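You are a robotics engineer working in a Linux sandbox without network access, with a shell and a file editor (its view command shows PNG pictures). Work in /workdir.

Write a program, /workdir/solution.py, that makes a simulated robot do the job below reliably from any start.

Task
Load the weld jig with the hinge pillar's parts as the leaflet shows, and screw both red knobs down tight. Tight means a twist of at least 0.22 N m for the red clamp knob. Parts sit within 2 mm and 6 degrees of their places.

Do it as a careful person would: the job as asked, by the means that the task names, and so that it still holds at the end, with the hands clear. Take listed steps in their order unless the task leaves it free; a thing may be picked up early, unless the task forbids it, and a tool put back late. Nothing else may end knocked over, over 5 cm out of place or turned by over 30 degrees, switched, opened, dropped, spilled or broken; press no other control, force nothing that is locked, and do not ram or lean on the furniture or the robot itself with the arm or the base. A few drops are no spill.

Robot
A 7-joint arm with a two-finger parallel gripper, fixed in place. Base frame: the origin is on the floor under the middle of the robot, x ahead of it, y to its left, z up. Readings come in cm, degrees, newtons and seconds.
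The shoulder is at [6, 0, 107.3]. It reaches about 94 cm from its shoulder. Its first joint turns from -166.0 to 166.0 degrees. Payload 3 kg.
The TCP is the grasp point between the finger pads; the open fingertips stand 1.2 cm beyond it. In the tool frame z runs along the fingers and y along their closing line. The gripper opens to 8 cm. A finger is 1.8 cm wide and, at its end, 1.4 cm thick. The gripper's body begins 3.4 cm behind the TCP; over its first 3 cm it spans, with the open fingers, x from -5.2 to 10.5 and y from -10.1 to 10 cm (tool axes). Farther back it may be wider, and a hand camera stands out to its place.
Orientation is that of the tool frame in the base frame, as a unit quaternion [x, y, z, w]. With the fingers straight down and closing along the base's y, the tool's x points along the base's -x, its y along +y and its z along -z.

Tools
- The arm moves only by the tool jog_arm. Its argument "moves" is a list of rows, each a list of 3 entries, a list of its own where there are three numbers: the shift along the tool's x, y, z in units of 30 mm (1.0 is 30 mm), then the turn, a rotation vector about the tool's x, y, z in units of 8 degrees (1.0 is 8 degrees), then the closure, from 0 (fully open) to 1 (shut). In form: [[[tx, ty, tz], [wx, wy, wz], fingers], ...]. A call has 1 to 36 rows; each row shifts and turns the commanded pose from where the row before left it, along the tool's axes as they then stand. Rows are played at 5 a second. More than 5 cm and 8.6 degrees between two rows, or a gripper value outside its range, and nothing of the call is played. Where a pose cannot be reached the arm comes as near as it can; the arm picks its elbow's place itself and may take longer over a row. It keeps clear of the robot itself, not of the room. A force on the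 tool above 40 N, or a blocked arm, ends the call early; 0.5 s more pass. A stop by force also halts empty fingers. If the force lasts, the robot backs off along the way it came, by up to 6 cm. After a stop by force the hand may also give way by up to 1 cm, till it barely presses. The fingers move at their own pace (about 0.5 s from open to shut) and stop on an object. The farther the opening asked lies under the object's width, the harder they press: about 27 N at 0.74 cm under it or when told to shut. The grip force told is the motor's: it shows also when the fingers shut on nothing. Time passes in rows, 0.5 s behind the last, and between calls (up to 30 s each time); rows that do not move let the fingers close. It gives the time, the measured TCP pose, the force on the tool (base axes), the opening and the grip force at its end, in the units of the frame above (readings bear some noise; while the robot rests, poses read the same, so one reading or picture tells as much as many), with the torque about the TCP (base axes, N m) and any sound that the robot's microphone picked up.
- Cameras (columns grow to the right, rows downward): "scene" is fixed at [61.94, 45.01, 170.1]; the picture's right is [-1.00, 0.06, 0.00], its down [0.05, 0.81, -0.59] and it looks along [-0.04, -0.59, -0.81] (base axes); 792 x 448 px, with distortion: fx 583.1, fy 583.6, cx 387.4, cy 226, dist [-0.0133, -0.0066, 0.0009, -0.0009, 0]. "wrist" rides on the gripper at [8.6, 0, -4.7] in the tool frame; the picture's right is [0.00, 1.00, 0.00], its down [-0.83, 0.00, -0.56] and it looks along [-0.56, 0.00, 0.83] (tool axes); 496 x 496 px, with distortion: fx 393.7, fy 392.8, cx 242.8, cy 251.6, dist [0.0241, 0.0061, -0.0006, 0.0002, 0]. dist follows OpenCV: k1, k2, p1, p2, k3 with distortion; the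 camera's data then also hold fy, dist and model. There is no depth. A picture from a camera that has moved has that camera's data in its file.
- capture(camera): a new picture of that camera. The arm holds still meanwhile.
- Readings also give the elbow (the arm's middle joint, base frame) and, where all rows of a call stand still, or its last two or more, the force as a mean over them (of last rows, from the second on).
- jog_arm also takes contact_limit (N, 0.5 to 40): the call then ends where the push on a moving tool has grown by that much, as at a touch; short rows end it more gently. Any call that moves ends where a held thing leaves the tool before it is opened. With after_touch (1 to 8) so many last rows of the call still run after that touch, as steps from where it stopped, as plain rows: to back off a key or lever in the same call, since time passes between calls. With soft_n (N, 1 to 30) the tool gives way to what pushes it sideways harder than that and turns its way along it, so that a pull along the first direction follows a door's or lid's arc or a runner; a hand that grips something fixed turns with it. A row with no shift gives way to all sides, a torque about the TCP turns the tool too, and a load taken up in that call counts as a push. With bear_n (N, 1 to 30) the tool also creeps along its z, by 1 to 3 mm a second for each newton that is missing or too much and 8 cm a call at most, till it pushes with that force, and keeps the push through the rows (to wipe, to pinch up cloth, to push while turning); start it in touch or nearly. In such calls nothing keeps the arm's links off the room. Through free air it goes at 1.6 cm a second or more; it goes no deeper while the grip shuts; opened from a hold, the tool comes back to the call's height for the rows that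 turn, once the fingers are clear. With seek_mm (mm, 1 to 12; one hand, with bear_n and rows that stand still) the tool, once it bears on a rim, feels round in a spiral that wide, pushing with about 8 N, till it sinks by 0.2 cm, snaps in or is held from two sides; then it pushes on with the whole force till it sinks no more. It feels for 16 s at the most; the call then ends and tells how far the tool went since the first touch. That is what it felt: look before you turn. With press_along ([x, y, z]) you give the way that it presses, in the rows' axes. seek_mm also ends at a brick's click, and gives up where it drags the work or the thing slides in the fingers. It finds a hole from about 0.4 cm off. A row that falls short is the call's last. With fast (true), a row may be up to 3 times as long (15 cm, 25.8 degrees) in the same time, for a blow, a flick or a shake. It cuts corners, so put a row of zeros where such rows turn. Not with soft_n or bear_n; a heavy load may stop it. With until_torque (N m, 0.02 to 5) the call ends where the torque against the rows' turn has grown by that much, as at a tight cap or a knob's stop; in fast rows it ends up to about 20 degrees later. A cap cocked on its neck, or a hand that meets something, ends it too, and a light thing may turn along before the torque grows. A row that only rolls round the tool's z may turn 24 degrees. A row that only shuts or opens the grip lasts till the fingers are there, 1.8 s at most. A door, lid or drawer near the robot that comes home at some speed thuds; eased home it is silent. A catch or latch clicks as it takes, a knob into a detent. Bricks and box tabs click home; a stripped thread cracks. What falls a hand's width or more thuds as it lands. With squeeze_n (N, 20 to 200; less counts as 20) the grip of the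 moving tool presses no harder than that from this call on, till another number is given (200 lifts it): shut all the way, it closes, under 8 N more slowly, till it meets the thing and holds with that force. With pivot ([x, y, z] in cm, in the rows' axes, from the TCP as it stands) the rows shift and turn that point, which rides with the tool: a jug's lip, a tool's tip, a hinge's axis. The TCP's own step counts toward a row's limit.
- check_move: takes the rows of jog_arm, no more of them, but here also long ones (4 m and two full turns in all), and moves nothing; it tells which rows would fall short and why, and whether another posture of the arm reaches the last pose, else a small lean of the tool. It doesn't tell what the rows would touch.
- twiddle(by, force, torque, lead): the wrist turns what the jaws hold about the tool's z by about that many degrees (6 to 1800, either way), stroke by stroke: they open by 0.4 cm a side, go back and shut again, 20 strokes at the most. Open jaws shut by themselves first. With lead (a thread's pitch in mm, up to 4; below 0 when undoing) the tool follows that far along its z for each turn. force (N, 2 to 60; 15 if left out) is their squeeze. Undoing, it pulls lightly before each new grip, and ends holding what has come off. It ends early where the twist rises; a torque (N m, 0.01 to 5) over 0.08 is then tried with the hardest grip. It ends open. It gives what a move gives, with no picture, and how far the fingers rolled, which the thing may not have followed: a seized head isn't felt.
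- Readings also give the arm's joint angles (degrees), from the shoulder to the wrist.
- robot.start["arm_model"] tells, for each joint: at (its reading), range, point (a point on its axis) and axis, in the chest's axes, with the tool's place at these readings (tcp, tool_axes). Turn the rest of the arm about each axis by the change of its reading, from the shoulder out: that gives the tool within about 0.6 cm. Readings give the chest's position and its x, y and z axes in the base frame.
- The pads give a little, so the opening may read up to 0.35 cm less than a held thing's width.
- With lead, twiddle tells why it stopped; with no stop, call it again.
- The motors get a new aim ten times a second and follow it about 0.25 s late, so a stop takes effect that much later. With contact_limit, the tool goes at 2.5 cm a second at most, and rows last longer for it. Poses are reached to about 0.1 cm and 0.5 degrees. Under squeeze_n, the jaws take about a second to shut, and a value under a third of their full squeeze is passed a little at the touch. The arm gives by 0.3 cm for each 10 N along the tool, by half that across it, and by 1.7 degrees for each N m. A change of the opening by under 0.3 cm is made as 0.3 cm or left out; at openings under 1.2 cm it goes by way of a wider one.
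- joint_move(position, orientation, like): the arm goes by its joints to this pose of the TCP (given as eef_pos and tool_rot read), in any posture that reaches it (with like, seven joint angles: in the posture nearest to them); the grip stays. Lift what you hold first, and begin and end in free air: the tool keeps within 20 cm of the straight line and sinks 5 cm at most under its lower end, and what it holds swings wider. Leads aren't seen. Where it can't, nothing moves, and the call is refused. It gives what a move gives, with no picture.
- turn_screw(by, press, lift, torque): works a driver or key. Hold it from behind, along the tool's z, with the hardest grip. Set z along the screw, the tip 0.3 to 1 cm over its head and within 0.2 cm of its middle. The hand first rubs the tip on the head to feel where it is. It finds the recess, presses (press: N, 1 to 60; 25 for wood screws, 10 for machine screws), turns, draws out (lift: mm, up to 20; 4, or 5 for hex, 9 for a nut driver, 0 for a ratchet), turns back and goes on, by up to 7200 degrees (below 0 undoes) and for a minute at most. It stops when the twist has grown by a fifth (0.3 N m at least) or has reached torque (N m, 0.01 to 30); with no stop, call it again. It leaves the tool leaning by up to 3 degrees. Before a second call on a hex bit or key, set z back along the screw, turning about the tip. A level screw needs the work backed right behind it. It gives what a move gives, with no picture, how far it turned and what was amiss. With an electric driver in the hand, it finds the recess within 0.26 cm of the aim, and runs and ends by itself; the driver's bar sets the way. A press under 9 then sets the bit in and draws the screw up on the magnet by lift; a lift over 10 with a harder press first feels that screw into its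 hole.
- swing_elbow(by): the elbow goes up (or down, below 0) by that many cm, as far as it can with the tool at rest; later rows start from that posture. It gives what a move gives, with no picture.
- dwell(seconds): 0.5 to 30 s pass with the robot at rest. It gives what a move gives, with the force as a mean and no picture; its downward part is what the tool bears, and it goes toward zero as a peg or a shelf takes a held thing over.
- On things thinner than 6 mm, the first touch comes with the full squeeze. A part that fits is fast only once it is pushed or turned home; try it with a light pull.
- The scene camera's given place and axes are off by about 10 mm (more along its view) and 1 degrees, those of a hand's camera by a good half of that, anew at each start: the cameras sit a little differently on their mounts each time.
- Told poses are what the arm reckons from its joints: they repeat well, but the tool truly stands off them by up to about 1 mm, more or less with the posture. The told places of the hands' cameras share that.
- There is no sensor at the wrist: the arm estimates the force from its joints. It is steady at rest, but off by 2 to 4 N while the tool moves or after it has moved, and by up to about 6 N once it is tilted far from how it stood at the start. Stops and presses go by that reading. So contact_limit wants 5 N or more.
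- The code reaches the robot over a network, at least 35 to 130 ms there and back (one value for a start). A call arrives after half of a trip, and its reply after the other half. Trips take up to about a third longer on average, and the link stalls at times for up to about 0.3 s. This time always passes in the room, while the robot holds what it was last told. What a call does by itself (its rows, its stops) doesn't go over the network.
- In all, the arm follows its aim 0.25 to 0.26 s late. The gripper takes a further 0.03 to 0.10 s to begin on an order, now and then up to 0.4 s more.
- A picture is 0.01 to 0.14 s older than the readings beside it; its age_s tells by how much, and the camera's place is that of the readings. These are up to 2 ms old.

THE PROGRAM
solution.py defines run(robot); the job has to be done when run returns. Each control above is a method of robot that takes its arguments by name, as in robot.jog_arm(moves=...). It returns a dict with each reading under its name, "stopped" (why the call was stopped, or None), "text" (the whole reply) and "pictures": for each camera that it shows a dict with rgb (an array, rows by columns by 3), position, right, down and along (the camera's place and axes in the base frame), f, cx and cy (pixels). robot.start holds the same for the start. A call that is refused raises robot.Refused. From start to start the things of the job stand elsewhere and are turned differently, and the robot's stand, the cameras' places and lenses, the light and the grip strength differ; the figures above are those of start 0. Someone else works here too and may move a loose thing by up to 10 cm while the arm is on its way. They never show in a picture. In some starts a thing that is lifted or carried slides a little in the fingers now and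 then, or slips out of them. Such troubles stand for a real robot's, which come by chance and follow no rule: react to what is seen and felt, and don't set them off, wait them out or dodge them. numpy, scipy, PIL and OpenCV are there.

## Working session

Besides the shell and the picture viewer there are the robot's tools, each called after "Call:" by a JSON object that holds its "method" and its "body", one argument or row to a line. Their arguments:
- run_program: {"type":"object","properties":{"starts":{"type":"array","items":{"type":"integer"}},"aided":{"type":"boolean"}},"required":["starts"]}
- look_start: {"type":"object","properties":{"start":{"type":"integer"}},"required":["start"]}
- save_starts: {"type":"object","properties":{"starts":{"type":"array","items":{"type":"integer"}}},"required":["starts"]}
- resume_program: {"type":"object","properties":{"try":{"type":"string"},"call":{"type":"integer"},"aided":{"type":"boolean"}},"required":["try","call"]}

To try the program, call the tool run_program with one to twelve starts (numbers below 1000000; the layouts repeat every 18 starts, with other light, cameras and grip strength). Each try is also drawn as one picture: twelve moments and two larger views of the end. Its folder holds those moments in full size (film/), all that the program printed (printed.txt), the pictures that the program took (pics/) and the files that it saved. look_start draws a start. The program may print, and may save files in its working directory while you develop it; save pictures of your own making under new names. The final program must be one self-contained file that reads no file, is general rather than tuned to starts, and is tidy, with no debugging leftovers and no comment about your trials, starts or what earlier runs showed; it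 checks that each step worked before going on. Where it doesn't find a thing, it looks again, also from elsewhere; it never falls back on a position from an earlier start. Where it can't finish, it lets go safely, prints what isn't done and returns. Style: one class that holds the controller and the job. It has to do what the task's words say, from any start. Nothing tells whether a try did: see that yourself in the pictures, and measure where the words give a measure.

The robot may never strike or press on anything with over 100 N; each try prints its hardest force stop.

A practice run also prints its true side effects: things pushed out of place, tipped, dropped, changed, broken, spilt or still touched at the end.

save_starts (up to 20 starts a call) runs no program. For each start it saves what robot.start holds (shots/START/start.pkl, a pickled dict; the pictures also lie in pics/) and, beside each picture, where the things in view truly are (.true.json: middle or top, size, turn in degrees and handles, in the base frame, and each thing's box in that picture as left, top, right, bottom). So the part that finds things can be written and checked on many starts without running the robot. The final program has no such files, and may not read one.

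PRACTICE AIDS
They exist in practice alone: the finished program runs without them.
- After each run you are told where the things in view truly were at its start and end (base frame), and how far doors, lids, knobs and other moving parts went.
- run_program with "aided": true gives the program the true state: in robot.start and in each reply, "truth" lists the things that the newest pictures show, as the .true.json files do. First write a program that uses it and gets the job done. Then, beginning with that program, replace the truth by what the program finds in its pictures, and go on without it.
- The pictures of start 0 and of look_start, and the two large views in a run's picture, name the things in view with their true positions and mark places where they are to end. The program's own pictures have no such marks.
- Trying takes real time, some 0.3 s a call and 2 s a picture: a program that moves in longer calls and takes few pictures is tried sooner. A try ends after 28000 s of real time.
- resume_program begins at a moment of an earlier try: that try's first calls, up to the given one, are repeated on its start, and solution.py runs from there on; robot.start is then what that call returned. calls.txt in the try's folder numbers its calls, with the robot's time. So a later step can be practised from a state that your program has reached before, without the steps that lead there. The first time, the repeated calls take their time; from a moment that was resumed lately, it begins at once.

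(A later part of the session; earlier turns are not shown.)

View /workdir/tmp/m2.png

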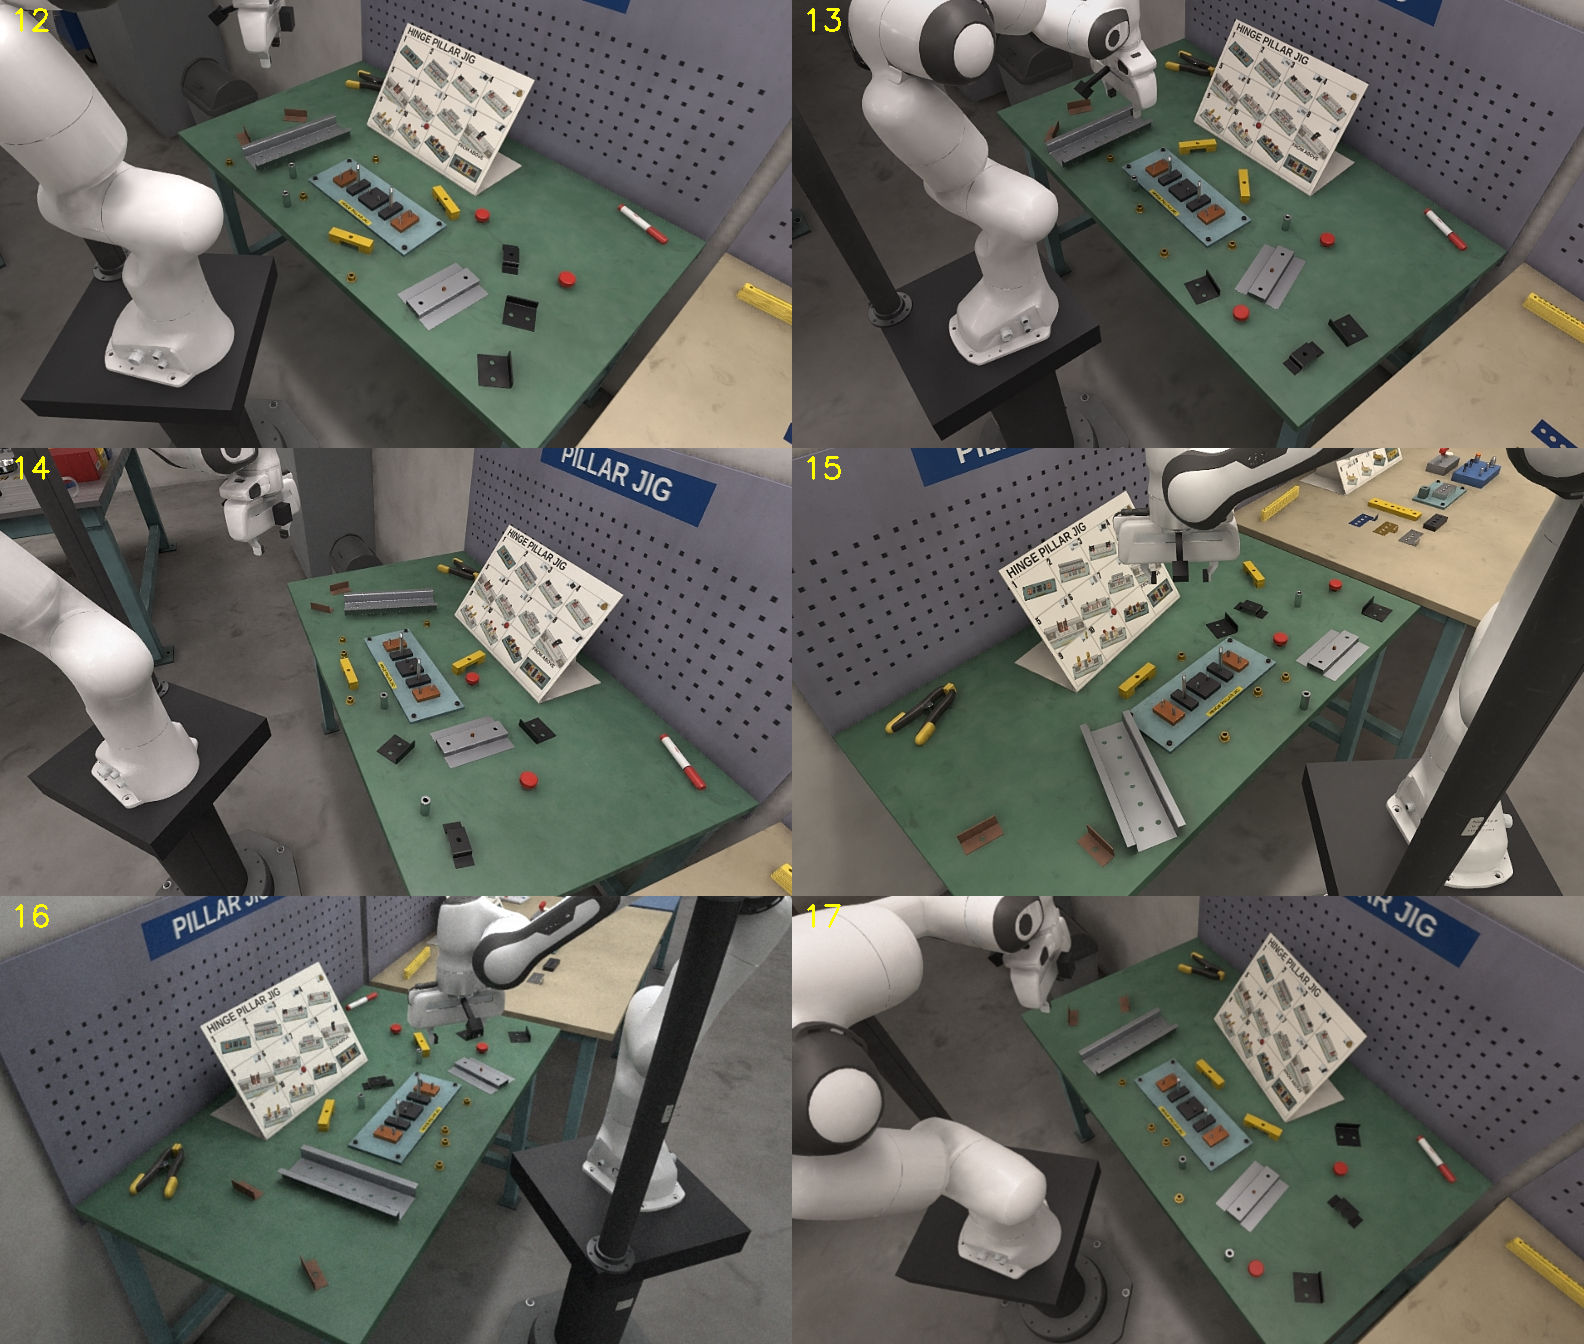

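```bash
cd /workdir; cat > geo.py <<'E'
import numpy as np, cv2, json
def rays(p,uv):
    K=np.array([[p['f'],0,p['cx']],[0,p.get('fy',p['f']),p['cy']],[0,0,1.]])
    n=cv2.undistortPoints(np.array(uv,float).reshape(-1,1,2),K,np.array(p['dist'],float)).reshape(-1,2)
    return n[:,:1]*np.array(p['right'])+n[:,1:]*np.array(p['down'])+np.array(p['along'])
def onz(p,uv,z):
    r=rays(p,uv);o=np.array(p['position']);return o+r*((z-o[2])/r[:,2:])
def proj(p,X):
    X=np.atleast_2d(X)-np.array(p['position'])
    x=X@np.array(p['right']);y=X@np.array(p['down']);z=X@np.array(p['along']);x=x/z;y=y/z
    k1,k2,p1,p2,k3=p['dist'];r=x*x+y*y;g=1+k1*r+k2*r*r+k3*r**3
    return np.c_[p['f']*(x*g+2*p1*x*y+p2*(r+2*x*x))+p['cx'],p.get('fy',p['f'])*(y*g+p1*(r+2*y*y)+2*p2*x*y)+p['cy']]
def load(path):
    p=json.load(open(path+'.json'));p['rgb']=cv2.imread(path+'.png')[...,::-1].copy();return p
E
python3 -c "
from geo import *
p=load('shots/0/pics/000_scene')
print(onz(p,[(240,218),(375,108),(182,172)],74))
print(onz(p,[(296,249),(347,291),(461,181),(412,150)],75))
for z in (90,95,98,100): print(z,onz(p,[(155,90),(330,0)],z))
print(onz(p,[(0,290),(620,113),(300,448),(415,5)],74))
"
```

```text
[[ 87.60318986 -28.74524902  74.        ]
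 [ 58.16322412 -59.75590074  74.        ]
 [101.35264345 -42.23278467  74.        ]]
[[ 75.73160803 -19.62414719  75.        ]
 [ 65.97551561  -9.56547563  75.        ]
 [ 41.02543925 -34.88698528  75.        ]
 [ 50.67616447 -44.57125875  75.        ]]
90 [[103.56310826 -50.65469036  90.        ]
 [ 67.51846867 -80.21006178  90.        ]]
95 [[100.96491174 -44.68311168  95.        ]
 [ 67.17024966 -72.39357852  95.        ]]
98 [[ 99.40599382 -41.10016448  98.        ]
 [ 66.96131824 -67.70368857  98.        ]]
100 [[ 98.36671522 -38.71153301 100.        ]
 [ 66.82203064 -64.57709527 100.        ]]
[[ 1.31760194e+02 -1.45494441e+01  7.40000000e+01]
 [-3.75896768e-02 -5.44357542e+01  7.40000000e+01]
 [ 7.41864707e+01  1.80780904e+01  7.40000000e+01]
 [ 4.46942585e+01 -1.01245403e+02  7.40000000e+01]]
```

```bash
cd /workdir; cat > solution.py <<'E'
import numpy as np, pickle
from scipy.spatial.transform import Rotation as Rot
class C:
    def __init__(s,robot):
        s.r=robot; s.last=robot.start; s.g=0.0
    def pose(s):
        return np.array(s.last['eef_pos']),Rot.from_quat(s.last['tool_rot'])
    def go(s,p,R,**kw):
        p0,R0=s.pose()
        d=np.array(p)-p0; w=(R0.inv()*R).as_rotvec(degrees=True)
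        n=int(max(1,np.ceil(np.linalg.norm(d)/4),np.ceil(np.linalg.norm(w)/8)))
        rows=[];Rc=R0
        for i in range(n):
            rows.append([list(Rc.inv().apply(d/n)/3),list(w/n/8),s.g]); Rc=Rc*Rot.from_rotvec(w/n,degrees=True)
        for i in range(0,n,36):
            s.last=s.r.jog_arm(moves=rows[i:i+36],**kw)
        p1,R1=s.pose()
        print('go',np.round(p,2),'err',np.round(p1-p,2),np.round((R.inv()*R1).as_rotvec(degrees=True),2),s.last['stopped'],s.last['joint angles'],list(s.last.get('pictures',{}).keys()))
    def cam(s,target,az,el,dist):
        # camera looks toward azimuth az, el degrees from straight down
        a=np.radians(az)
        x=-np.array([np.cos(a),np.sin(a),0]);z=np.array([0,0,-1.]);y=np.cross(z,x)
        R=Rot.from_matrix(np.c_[x,y,z])*Rot.from_euler('y',-(el-34.2),degrees=True)
        al=R.apply([-.562,0,.827])
        c=np.array(target)-al*dist
        s.go(c-R.apply([8.6,0,-4.7]),R)
        s.last=s.r.capture(camera='wrist')
def run(robot):
    c=C(robot)
    print(robot.start.get('truth'))
    A=np.array([87.6,-28.7,74]);B=np.array([58.2,-59.8,74])
    u=(B-A)/np.linalg.norm(B-A);n=np.array([-u[1],u[0],0]);print(n)
    az=np.degrees(np.arctan2(n[1],n[0]))
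    v=n*np.sin(np.radians(27))+np.array([0,0,np.cos(np.radians(27))])
    M=(A+B)/2
    c.cam(M+v*13,az,55,42)
    print(c.last['text']);print(c.last.get('truth'))
    for row,h in enumerate((21,12,3.5)):
        cols=(-15.7,-5.2,5.2,15.7)
        for x in (cols if row%2==0 else cols[::-1]):
            c.cam(M+u*x+v*h,az,55 if row<2 else 45,15.5 if row<2 else 19)
    J=np.array([58.4,-27.2,76])
    c.cam(J,az,34,35);print(c.last.get('truth'))
    c.cam(J,az,0,35);print(c.last.get('truth'))
    for x in (-9,0,9):
        c.cam(J+u*x,az,34,20);print(c.last.get('truth'))
E
```

```text
(no output)
```

Call:
{"method": "run_program", "body": {
  "starts": [0],
  "aided": true
}}

```text
start 0: the program crashed; ended at 3 s after 2 calls; force stops 0; side effects: none; picture: runs/003_start0/film.png
truly, at the start (base frame, cm): long pillar channel middle [77.4, -5.3, 75.5], turned -45.0 degrees; black hinge plate middle [28.2, -42.1, 75.1], turned -29.0 degrees; brown bulkhead middle [91.8, 7.3, 75.3], turned -161.0 degrees; crush tube middle [42.7, -15.2, 76.1], turned 147.0 degrees; yellow clamp bridge middle [72.6, -28.9, 75.3], turned -64.0 degrees; black hinge plate middle [22.5, -60.0, 75.1], turned -51.0 degrees; brown bulkhead middle [83.9, 4.7, 75.3], turned -140.0 degrees; crush tube middle [36.6, -30.7, 76.1], turned -134.0 degrees; yellow clamp bridge middle [37.8, -50.5, 75.3], turned -161.0 degrees; round weld nut middle [39.2, -22.3, 74.6], turned 42.0 degrees; round weld nut middle [55.4, -4.8, 74.6], turned -27.0 degrees; round weld nut middle [54.8, -11.8, 74.6], turned -133.0 degrees; round weld nut middle [64.7, -5.3, 74.6], turned -152.0 degrees; short closing plate middle [15.0, -48.6, 75.3], turned 51.0 degrees; black saddle bracket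 middle [31.4, -54.6, 74.8], turned -131.0 degrees; red clamp knob middle [27.1, -31.4, 75.2], turned -173.0 degrees
truly, at the end (base frame, cm): long pillar channel middle [77.4, -5.3, 75.5], turned -45.0 degrees; black hinge plate middle [28.2, -42.1, 75.1], turned -29.0 degrees; brown bulkhead middle [91.8, 7.3, 75.3], turned -161.0 degrees; crush tube middle [42.7, -15.2, 76.1], turned 147.0 degrees; yellow clamp bridge middle [72.6, -28.9, 75.3], turned -64.0 degrees; black hinge plate middle [22.5, -60.0, 75.1], turned -51.0 degrees; brown bulkhead middle [83.9, 4.7, 75.3], turned -140.0 degrees; crush tube middle [36.6, -30.7, 76.1], turned -134.0 degrees; yellow clamp bridge middle [37.8, -50.5, 75.3], turned -161.0 degrees; round weld nut middle [39.2, -22.3, 74.6], turned 42.0 degrees; round weld nut middle [55.4, -4.8, 74.6], turned -27.0 degrees; round weld nut middle [54.8, -11.8, 74.6], turned -133.0 degrees; round weld nut middle [64.7, -5.3, 74.6], turned -152.0 degrees; short closing plate middle [15.0, -48.6, 75.3], turned 51.0 degrees; black saddle bracket middle [31.4, -54.6, 74.8], turned -131.0 degrees; red clamp knob middle [27.1, -31.4, 75.2], turned -173.0 degrees
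, 'yaw': 147.0, 'tilt': 0, 'foot_top_z': [74.0, 78.2]}, {'name': 'yellow clamp bridge', 'centre': [72.6, -28.9, 75.3], 'size': [2.2, 10.0, 2.6], 'yaw': -64.0, 'tilt': 0, 'foot_top_z': [74.0, 76.6]}, {'name': 'black hinge plate', 'centre': [22.5, -60.0, 75.1], 'size': [5.7, 6.2, 2.2], 'yaw': -51.0, 'tilt': 0, 'foot_top_z': [74.0, 76.2]}, {'name': 'brown bulkhead', 'centre': [83.9, 4.7, 75.3], 'size': [2.7, 6.8, 2.6], 'yaw': -140.0, 'tilt': 0, 'foot_top_z': [74.0, 76.6]}, {'name': 'crush tube', 'centre': [36.6, -30.7, 76.1], 'size': [1.8, 1.8, 4.2], 'yaw': -134.0, 'tilt': 0, 'foot_top_z': [74.0, 78.2]}, {'name': 'yellow clamp bridge', 'centre': [37.8, -50.5, 75.3], 'size': [2.2, 10.0, 2.6], 'yaw': -161.0, 'tilt': 0, 'foot_top_z': [74.0, 76.6]}, {'name': 'round weld nut', 'centre': [39.2, -22.3, 74.6], 'size': [2.2, 2.2, 1.3], 'yaw': 42.0, 'tilt': 0, 'foot_top_z': [74.0, 75.3]}, {'name': 'round weld nut', 'centre': [55.4, -4.8, 74.6], 'size': [2.2, 2.2, 1.3], 'yaw': -27.0, 'tilt': 0, 'foot_top_z': [74.0, 75.3]}, {'name': 'round weld nut', 'centre': [54.8, -11.8, 74.6], 'size': [2.2, 2.2, 1.3], 'yaw': -133.0, 'tilt': 0, 'foot_top_z': [74.0, 75.3]}, {'name': 'round weld nut', 'centre': [64.7, -5.3, 74.6], 'size': [2.2, 2.2, 1.3], 'yaw': -152.0, 'tilt': 0, 'foot_top_z': [74.0, 75.3]}, {'name': 'short closing plate', 'centre': [15.0, -48.6, 75.3], 'size': [15.6, 10.4, 2.6], 'yaw': 51.0, 'tilt': 0, 'foot_top_z': [74.0, 76.6]}, {'name': 'black saddle bracket', 'centre': [31.4, -54.6, 74.8], 'size': [3.4, 8.4, 1.6], 'yaw': -131.0, 'tilt': 0, 'foot_top_z': [74.0, 75.6]}, {'name': 'red clamp knob', 'centre': [27.1, -31.4, 75.2], 'size': [3.4, 3.4, 2.4], 'yaw': -173.0, 'tilt': 0, 'foot_top_z': [74.0, 76.4]}]
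Traceback (most recent call last):
  File "solution.py", line 41, in run
    c.cam(M+u*x+v*h,az,55 if row<2 else 45,15.5 if row<2 else 19)
    ~~~~~^^^^^^^^^^^^^^^^^^^^^^^^^^^^^^^^^^^^^^^^^^^^^^^^^^^^^^^^
  File "solution.py", line 26, in cam
    s.go(c-R.apply([8.6,0,-4.7]),R)
    ~~~~^^^^^^^^^^^^^^^^^^^^^^^^^^^
  File "solution.py", line 9, in go
    p0,R0=s.pose()
          ~~~~~~^^
  File "solution.py", line 7, in pose
    return np.array(s.last['eef_pos']),Rot.from_quat(s.last['tool_rot'])
                    ~~~~~~^^^^^^^^^^^
KeyError: 'eef_pos'
```

```bash
cd /workdir; sed -i "s/s.last=s.r.capture(camera='wrist')/s.pic=s.r.capture(camera='wrist')/; s/print(robot.start.get('truth'))/pass/; s/c.last.get('truth')/[(t['name'],t['centre'],t['size'],t['yaw']) for t in c.pic.get('truth')]/" solution.py; sed -i "s/print(c.last\['text'\]);/print(c.last['text'],c.pic.keys(),c.pic['text']);/" solution.py; ls runs/003_start0 runs/003_start0/pics; cat runs/003_start0/calls.txt | cut -c1-300
```

```text
runs/003_start0:
calls.txt
film
film.png
pics
printed.txt
solution.py

runs/003_start0/pics:
000_scene.json
000_scene.png
000_wrist.json
000_wrist.png
002_wrist.json
002_wrist.png
1 3.3 s jog_arm
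2 3.4 s capture
```

Call:
{"method": "run_program", "body": {
  "starts": [0],
  "aided": true
}}

```text
start 0: the program ran to its end; ended at 30 s after 36 calls; force stops 0; side effects: none; picture: runs/004_start0/film.png
truly, at the start (base frame, cm): long pillar channel middle [77.4, -5.3, 75.5], turned -45.0 degrees; black hinge plate middle [28.2, -42.1, 75.1], turned -29.0 degrees; brown bulkhead middle [91.8, 7.3, 75.3], turned -161.0 degrees; crush tube middle [42.7, -15.2, 76.1], turned 147.0 degrees; yellow clamp bridge middle [72.6, -28.9, 75.3], turned -64.0 degrees; black hinge plate middle [22.5, -60.0, 75.1], turned -51.0 degrees; brown bulkhead middle [83.9, 4.7, 75.3], turned -140.0 degrees; crush tube middle [36.6, -30.7, 76.1], turned -134.0 degrees; yellow clamp bridge middle [37.8, -50.5, 75.3], turned -161.0 degrees; round weld nut middle [39.2, -22.3, 74.6], turned 42.0 degrees; round weld nut middle [55.4, -4.8, 74.6], turned -27.0 degrees; round weld nut middle [54.8, -11.8, 74.6], turned -133.0 degrees; round weld nut middle [64.7, -5.3, 74.6], turned -152.0 degrees; short closing plate middle [15.0, -48.6, 75.3], turned 51.0 degrees; black saddle bracket middle [31.4, -54.6, 74.8], turned -131.0 degrees; red clamp knob middle [27.1, -31.4, 75.2], turned -173.0 degrees
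truly, at the end (base frame, cm): long pillar channel middle [77.4, -5.3, 75.5], turned -45.0 degrees; black hinge plate middle [28.2, -42.1, 75.1], turned -29.0 degrees; brown bulkhead middle [91.8, 7.3, 75.3], turned -161.0 degrees; crush tube middle [42.7, -15.2, 76.1], turned 147.0 degrees; yellow clamp bridge middle [72.6, -28.9, 75.3], turned -64.0 degrees; black hinge plate middle [22.5, -60.0, 75.1], turned -51.0 degrees; brown bulkhead middle [83.9, 4.7, 75.3], turned -140.0 degrees; crush tube middle [36.6, -30.7, 76.1], turned -134.0 degrees; yellow clamp bridge middle [37.8, -50.5, 75.3], turned -161.0 degrees; round weld nut middle [39.2, -22.3, 74.6], turned 42.0 degrees; round weld nut middle [55.4, -4.8, 74.6], turned -27.0 degrees; round weld nut middle [54.8, -11.8, 74.6], turned -133.0 degrees; round weld nut middle [64.7, -5.3, 74.6], turned -152.0 degrees; short closing plate middle [15.0, -48.6, 75.3], turned 51.0 degrees; black saddle bracket middle [31.4, -54.6, 74.8], turned -131.0 degrees; red clamp knob middle [27.1, -31.4, 75.2], turned -173.0 degrees
, [31.4, -54.6, 74.8], [3.4, 8.4, 1.6], -131.0), ('red clamp knob', [27.1, -31.4, 75.2], [3.4, 3.4, 2.4], -173.0)]
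go [ 56.51 -25.41  87.85] err [-0.06  0.05 -0.03] [-0.26 -0.22  0.3 ] None [-12.6, 19.7, -14.0, 124.2, 8.1, 36.8, 11.4] []
[('long pillar channel', [77.4, -5.3, 75.5], [29.0, 10.4, 3.0], -45.0), ('black hinge plate', [28.2, -42.1, 75.1], [5.7, 6.2, 2.2], -29.0), ('brown bulkhead', [91.8, 7.3, 75.3], [2.7, 6.8, 2.6], -161.0), ('crush tube', [42.7, -15.2, 76.1], [1.8, 1.8, 4.2], 147.0), ('yellow clamp bridge', [72.6, -28.9, 75.3], [2.2, 10.0, 2.6], -64.0), ('black hinge plate', [22.5, -60.0, 75.1], [5.7, 6.2, 2.2], -51.0), ('brown bulkhead', [83.9, 4.7, 75.3], [2.7, 6.8, 2.6], -140.0), ('crush tube', [36.6, -30.7, 76.1], [1.8, 1.8, 4.2], -134.0), ('yellow clamp bridge', [37.8, -50.5, 75.3], [2.2, 10.0, 2.6], -161.0), ('round weld nut', [39.2, -22.3, 74.6], [2.2, 2.2, 1.3], 42.0), ('round weld nut', [55.4, -4.8, 74.6], [2.2, 2.2, 1.3], -27.0), ('round weld nut', [54.8, -11.8, 74.6], [2.2, 2.2, 1.3], -133.0), ('round weld nut', [64.7, -5.3, 74.6], [2.2, 2.2, 1.3], -152.0), ('short closing plate', [15.0, -48.6, 75.3], [15.6, 10.4, 2.6], 51.0), ('black saddle bracket', [31.4, -54.6, 74.8], [3.4, 8.4, 1.6], -131.0), ('red clamp knob', [27.1, -31.4, 75.2], [3.4, 3.4, 2.4], -173.0)]
go [ 50.33 -31.96  87.85] err [ 0.02 -0.1   0.03] [ 0.17  0.23 -0.32] None [-18.9, 17.7, -16.7, 127.6, 8.2, 36.2, 1.6] []
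[('long pillar channel', [77.4, -5.3, 75.5], [29.0, 10.4, 3.0], -45.0), ('black hinge plate', [28.2, -42.1, 75.1], [5.7, 6.2, 2.2], -29.0), ('brown bulkhead', [91.8, 7.3, 75.3], [2.7, 6.8, 2.6], -161.0), ('crush tube', [42.7, -15.2, 76.1], [1.8, 1.8, 4.2], 147.0), ('yellow clamp bridge', [72.6, -28.9, 75.3], [2.2, 10.0, 2.6], -64.0), ('black hinge plate', [22.5, -60.0, 75.1], [5.7, 6.2, 2.2], -51.0), ('brown bulkhead', [83.9, 4.7, 75.3], [2.7, 6.8, 2.6], -140.0), ('crush tube', [36.6, -30.7, 76.1], [1.8, 1.8, 4.2], -134.0), ('yellow clamp bridge', [37.8, -50.5, 75.3], [2.2, 10.0, 2.6], -161.0), ('round weld nut', [39.2, -22.3, 74.6], [2.2, 2.2, 1.3], 42.0), ('round weld nut', [55.4, -4.8, 74.6], [2.2, 2.2, 1.3], -27.0), ('round weld nut', [54.8, -11.8, 74.6], [2.2, 2.2, 1.3], -133.0), ('round weld nut', [64.7, -5.3, 74.6], [2.2, 2.2, 1.3], -152.0), ('short closing plate', [15.0, -48.6, 75.3], [15.6, 10.4, 2.6], 51.0), ('black saddle bracket', [31.4, -54.6, 74.8], [3.4, 8.4, 1.6], -131.0), ('red clamp knob', [27.1, -31.4, 75.2], [3.4, 3.4, 2.4], -173.0)]
```

```bash
cd /workdir; grep -v "^\[(" runs/004_start0/printed.txt | cut -c1-400; ls runs/004_start0/pics/*.png | tr '\n' ' '; python3 -c "
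import cv2,numpy as np
r='runs/004_start0/pics/'
L=lambda i:cv2.imread(r+f'{i:03d}_wrist.png')
rows=[[4,6,8,10],[18,16,14,12],[20,22,24,26]]
cv2.imwrite('tmp/leaf.png',np.vstack([np.hstack([L(i) for i in q]) for q in rows]))
cv2.imwrite('tmp/a.png',cv2.resize(L(2),None,fx=2,fy=2,interpolation=cv2.INTER_CUBIC))
"
```

```text
[ 0.72668907 -0.68696652  0.        ]
go [ 59.25 -31.34 108.33] err [-0.06 -0.07  0.04] [-0.08  0.27  0.16] None [-3.4, 2.8, -26.7, 120.0, -5.7, 37.5, 17.7] []
time_s: 3.2
eef_pos: [59.19, -31.41, 108.37]
tool_rot: [0.365, 0.914, -0.065, 0.166]
force: [-0.2, 1.3, -0.5]
moment: [-0.08, 0.02, -0.06]
finger_gap: 8.0
finger_force: 0.1
joint angles: [-3.4, 2.8, -26.7, 120.0, -5.7, 37.5, 17.7]
elbow: [14.7, -4.21, 138.5]
joints allow a turn about the tool's z of: [100.0, -220.0]
chest position: [-0.02, -0.01, 107.31]
chest axes: [[1.0, -0.0001, 0.0001], [0.0001, 1.0, 0.0], [-0.0001, 0.0, 1.0]] dict_keys(['stopped', 'text', 'taken', 'truth', 'pictures']) taken
go [ 88.44 -37.34 100.26] err [-4.06  0.93  1.07] [ 0.15 -0.24 -0.21] None [-18.5, 68.0, -18.7, 26.3, 10.7, 67.0, 18.1] []
go [ 81.23 -44.97 100.26] err [1.5  4.8  0.56] [ 0.15 -0.24 -0.21] None [-21.6, 68.2, -17.5, 26.6, 10.6, 66.0, 15.2] []
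go [ 74.09 -52.53 100.26] err [ 0.05  0.02 -0.01] [-0.03 -0.26  0.2 ] None [-31.8, 58.2, -11.8, 45.5, 9.0, 56.0, 3.7] []
go [ 66.87 -60.16 100.26] err [-0.03  0.02 -0.02] [-0.4   0.13  0.11] None [-39.7, 56.2, -10.4, 48.8, 11.3, 55.0, -5.3] []
go [ 63.9  -57.35  92.24] err [ 0.03 -0.02 -0.02] [ 0.3   0.08 -0.12] None [-37.3, 49.0, -10.3, 73.7, 11.9, 37.4, -7.6] []
go [ 71.12 -49.72  92.24] err [-0.05 -0.03  0.02] [ 0.09 -0.2   0.07] None [-28.6, 50.0, -12.0, 72.3, 9.6, 37.8, 2.3] []
go [ 78.26 -42.16  92.24] err [ 0.01  0.06 -0.  ] [-0.23  0.31 -0.07] None [-21.4, 54.9, -13.0, 63.5, 7.7, 42.6, 11.4] []
go [ 85.47 -34.53  92.24] err [-0.06 -0.13 -0.01] [ 0.26 -0.02 -0.12] None [-16.7, 67.9, -13.9, 39.4, 5.6, 54.2, 20.9] []
go [ 81.86 -31.11  87.55] err [ 0.03  0.15 -0.02] [-0.12 -0.03 -0.1 ] None [-15.1, 60.9, -11.6, 55.6, 7.4, 54.1, 19.6] []
go [ 74.64 -38.74  87.55] err [0.05 0.1  0.02] [-0.34  0.06 -0.23] None [-21.0, 51.9, -11.4, 72.1, 8.8, 46.2, 10.4] []
go [ 67.5  -46.3   87.55] err [-0.13 -0.08  0.01] [-0.08 -0.03  0.26] None [-28.2, 47.8, -11.4, 79.6, 10.2, 42.8, 1.7] []
go [ 60.29 -53.93  87.55] err [-0.06  0.01  0.04] [ 0.28 -0.05  0.23] None [-36.2, 46.8, -11.1, 81.4, 11.7, 41.9, -7.5] []
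go [ 50.42 -19.65 100.28] err [-0.04  0.06 -0.  ] [ 0.26 -0.18 -0.11] None [-13.6, -5.7, -10.1, 135.9, -1.6, 49.8, 20.6] []
go [ 61.65 -30.27 102.27] err [ 0.   -0.03 -0.17] [-0.05  0.24 -0.05] None [-24.9, 45.3, -11.1, 57.0, 13.6, 112.4, 9.5] []
go [ 62.69 -18.87  87.85] err [0.08 0.02 0.17] [-0.11 -0.16 -0.21] None [-7.0, 23.9, -11.7, 116.8, 7.5, 39.8, 19.8] []
go [ 56.51 -25.41  87.85] err [-0.06  0.05 -0.03] [-0.26 -0.22  0.3 ] None [-12.6, 19.7, -14.0, 124.2, 8.1, 36.8, 11.4] []
go [ 50.33 -31.96  87.85] err [ 0.02 -0.1   0.03] [ 0.17  0.23 -0.32] None [-18.9, 17.7, -16.7, 127.6, 8.2, 36.2, 1.6] []
runs/004_start0/pics/000_scene.png runs/004_start0/pics/000_wrist.png runs/004_start0/pics/002_wrist.png runs/004_start0/pics/005_wrist.png runs/004_start0/pics/007_wrist.png runs/004_start0/pics/009_wrist.png runs/004_start0/pics/011_wrist.png runs/004_start0/pics/014_wrist.png runs/004_start0/pics/016_wrist.png runs/004_start0/pics/018_wrist.png runs/004_start0/pics/020_wrist.png runs/004_start0/pics/023_wrist.png runs/004_start0/pics/025_wrist.png runs/004_start0/pics/027_wrist.png runs/004_start0/pics/029_wrist.png runs/004_start0/pics/032_wrist.png runs/004_start0/pics/034_wrist.png runs/004_start0/pics/036_wrist.png runs/004_start0/pics/038_wrist.png runs/004_start0/pics/041_wrist.png [ WARN:0@0.009] global loadsave.cpp:275 findDecoder imread_('runs/004_start0/pics/004_wrist.png'): can't open/read file: check file path/integrity
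[ WARN:0@0.009] global loadsave.cpp:275 findDecoder imread_('runs/004_start0/pics/006_wrist.png'): can't open/read file: check file path/integrity
[ WARN:0@0.009] global loadsave.cpp:275 findDecoder imread_('runs/004_start0/pics/008_wrist.png'): can't open/read file: check file path/integrity
[ WARN:0@0.009] global loadsave.cpp:275 findDecoder imread_('runs/004_start0/pics/010_wrist.png'): can't open/read file: check file path/integrity
[ WARN:0@0.040] global loadsave.cpp:275 findDecoder imread_('runs/004_start0/pics/012_wrist.png'): can't open/read file: check file path/integrity
Traceback (most recent call last):
  File "<string>", line 6, in <module>
    cv2.imwrite('tmp/leaf.png',np.vstack([np.hstack([L(i) for i in q]) for q in rows]))
                                          ~~~~~~~~~^^^^^^^^^^^^^^^^^^^
ValueError: all the input arrays must have same number of dimensions, but the array at index 0 has 3 dimension(s) and the array at index 3 has 1 dimension(s)
```

View /workdir/tmp/leaf.png

```text
The path /workdir/tmp/leaf.png does not exist. Please provide a valid path.
```

```bash
cd /workdir; cat > mont.py <<'E'
import cv2,numpy as np,glob,sys
def mont(ims,cols,out,scale=1):
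    ims=[cv2.resize(i,None,fx=scale,fy=scale,interpolation=cv2.INTER_CUBIC) if scale!=1 else i for i in ims]
    h=max(i.shape[0] for i in ims);w=max(i.shape[1] for i in ims)
    ims=[cv2.copyMakeBorder(i,0,h-i.shape[0],0,w-i.shape[1],0) for i in ims]
    while len(ims)%cols: ims.append(np.zeros_like(ims[0]))
    cv2.imwrite(out,np.vstack([np.hstack(ims[k:k+cols]) for k in range(0,len(ims),cols)]))
if __name__=='__main__':
    run,cols,scale=sys.argv[1],int(sys.argv[2]),float(sys.argv[3])
    fs=sorted(glob.glob(f'runs/{run}*/pics/*_wrist.png'))
    ims=[]
    for k in sys.argv[4:]:
        f=fs[int(k[1:])] if k[0]=='i' else [x for x in fs if int(x.split('/')[-1].split('_')[0])==int(k)][0]
        im=cv2.imread(f);cv2.putText(im,f.split('/')[-1].split('_')[0],(3,14),0,.5,(0,255,255),1);ims.append(im)
    mont(ims,cols,'tmp/a.png',scale)
E
python3 mont.py 004 3 1.2 2 5 7 9 11 14; cp tmp/a.png tmp/b.png;  python3 mont.py 004 3 1.2 16 18 20 23 25 27
```

```text
(no output)
```

View /workdir/tmp/b.png

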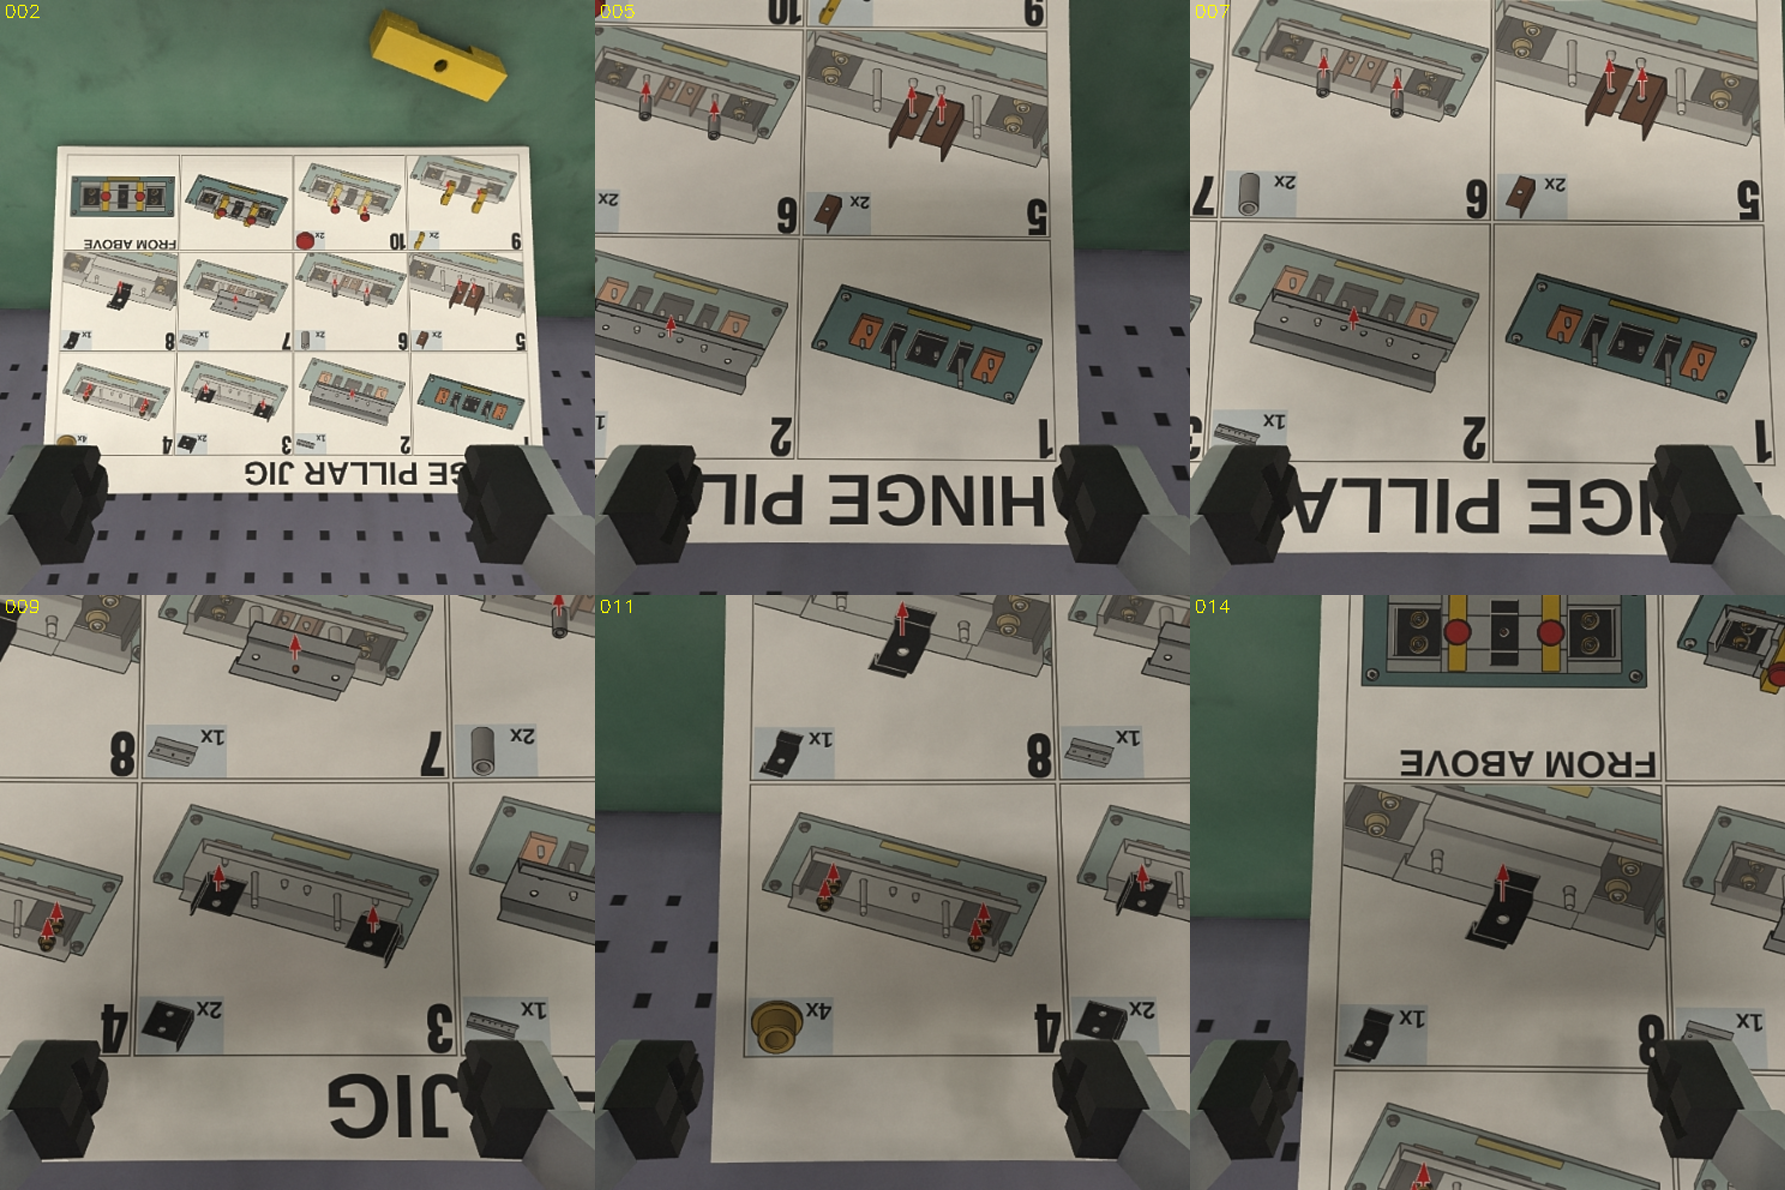

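View /workdir/tmp/a.png

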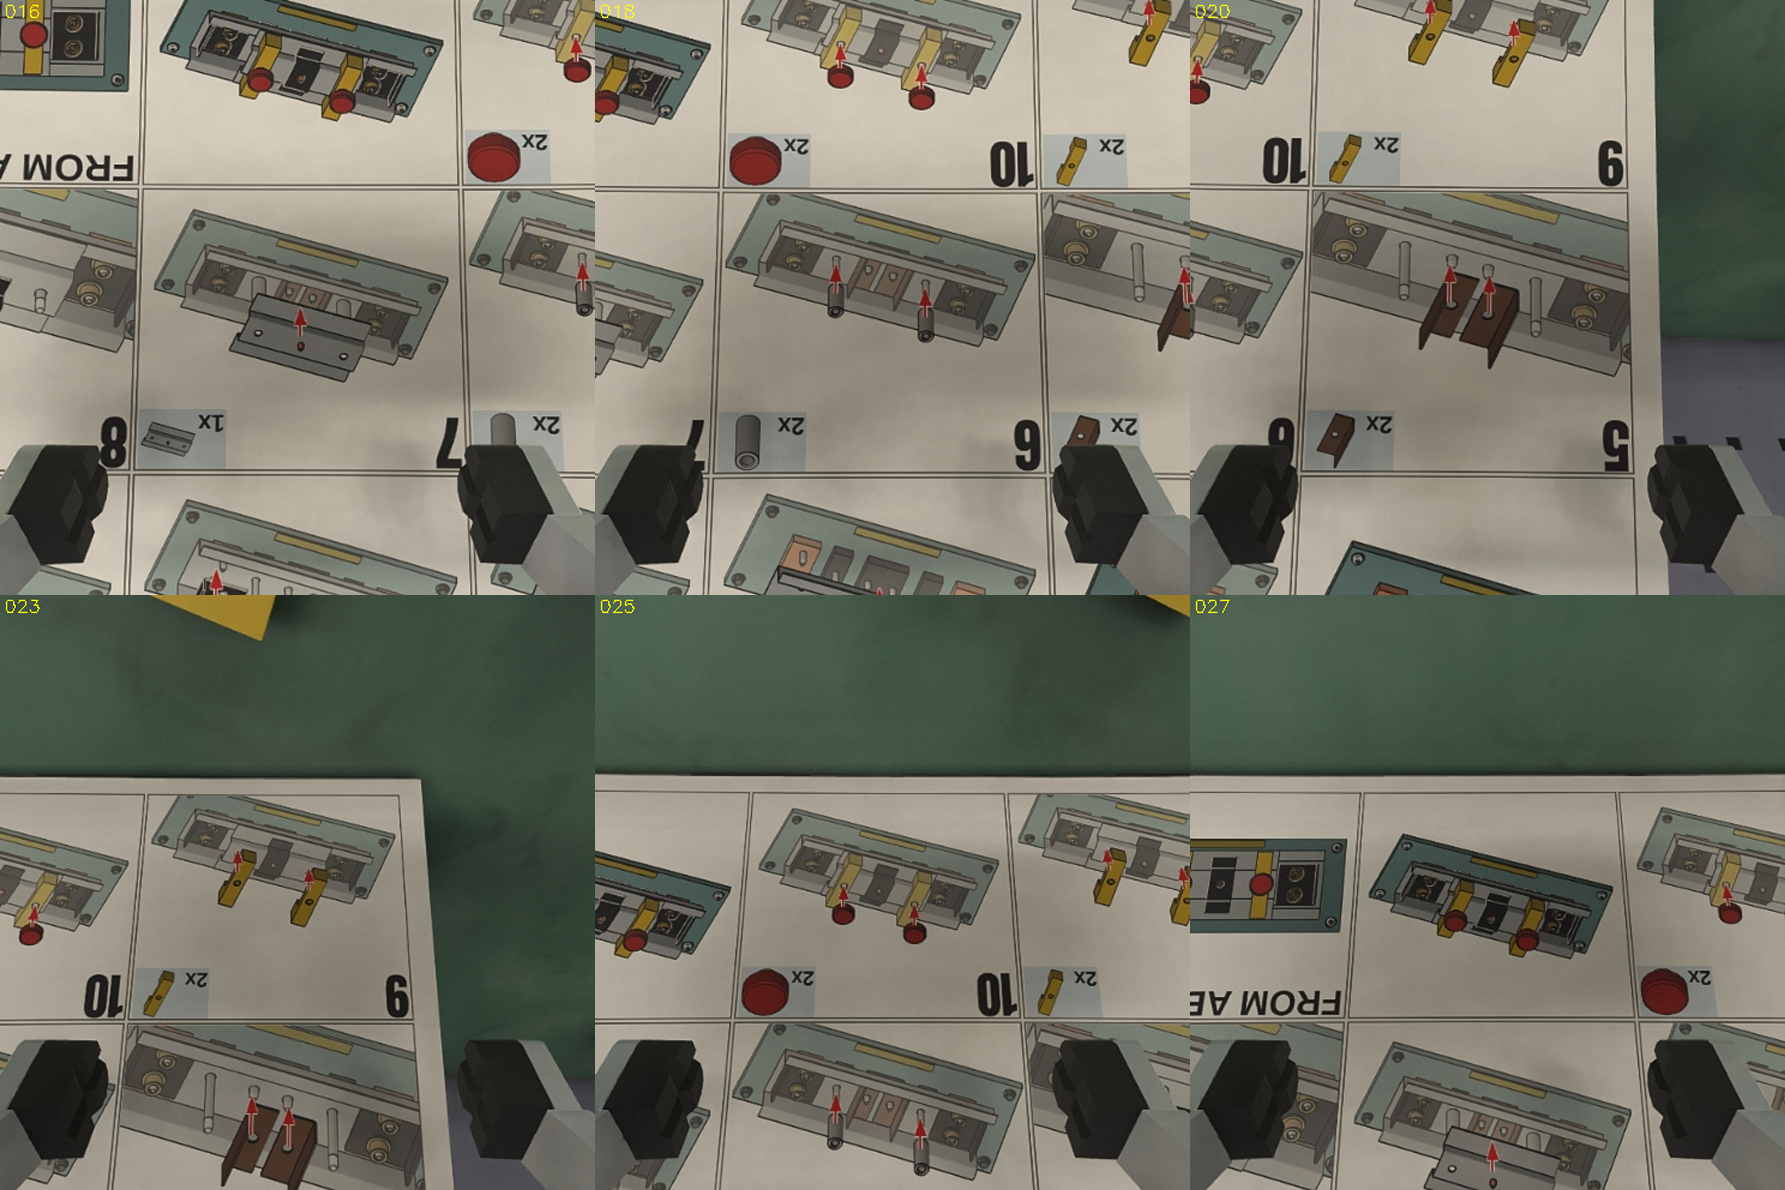

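```bash
cd /workdir; python3 -c "
import cv2,numpy as np
from mont import mont
r='runs/004_start0/pics/'
L=lambda i:cv2.imread(r+f'{i:03d}_wrist.png')
def C(i,x,y,w=260,h=170): return L(i)[y:y+h,x:x+w][::-1,::-1]
mont([C(9,115,160),C(11,125,170),C(20,100,155),C(16,120,165),C(14,125,155),C(16,120,0),C(29,140,150),C(14,130,0)],2,'tmp/b.png',3)
"; python3 mont.py 004 3 1.3 32 34 36 38 41
```

```text
(no output)
```

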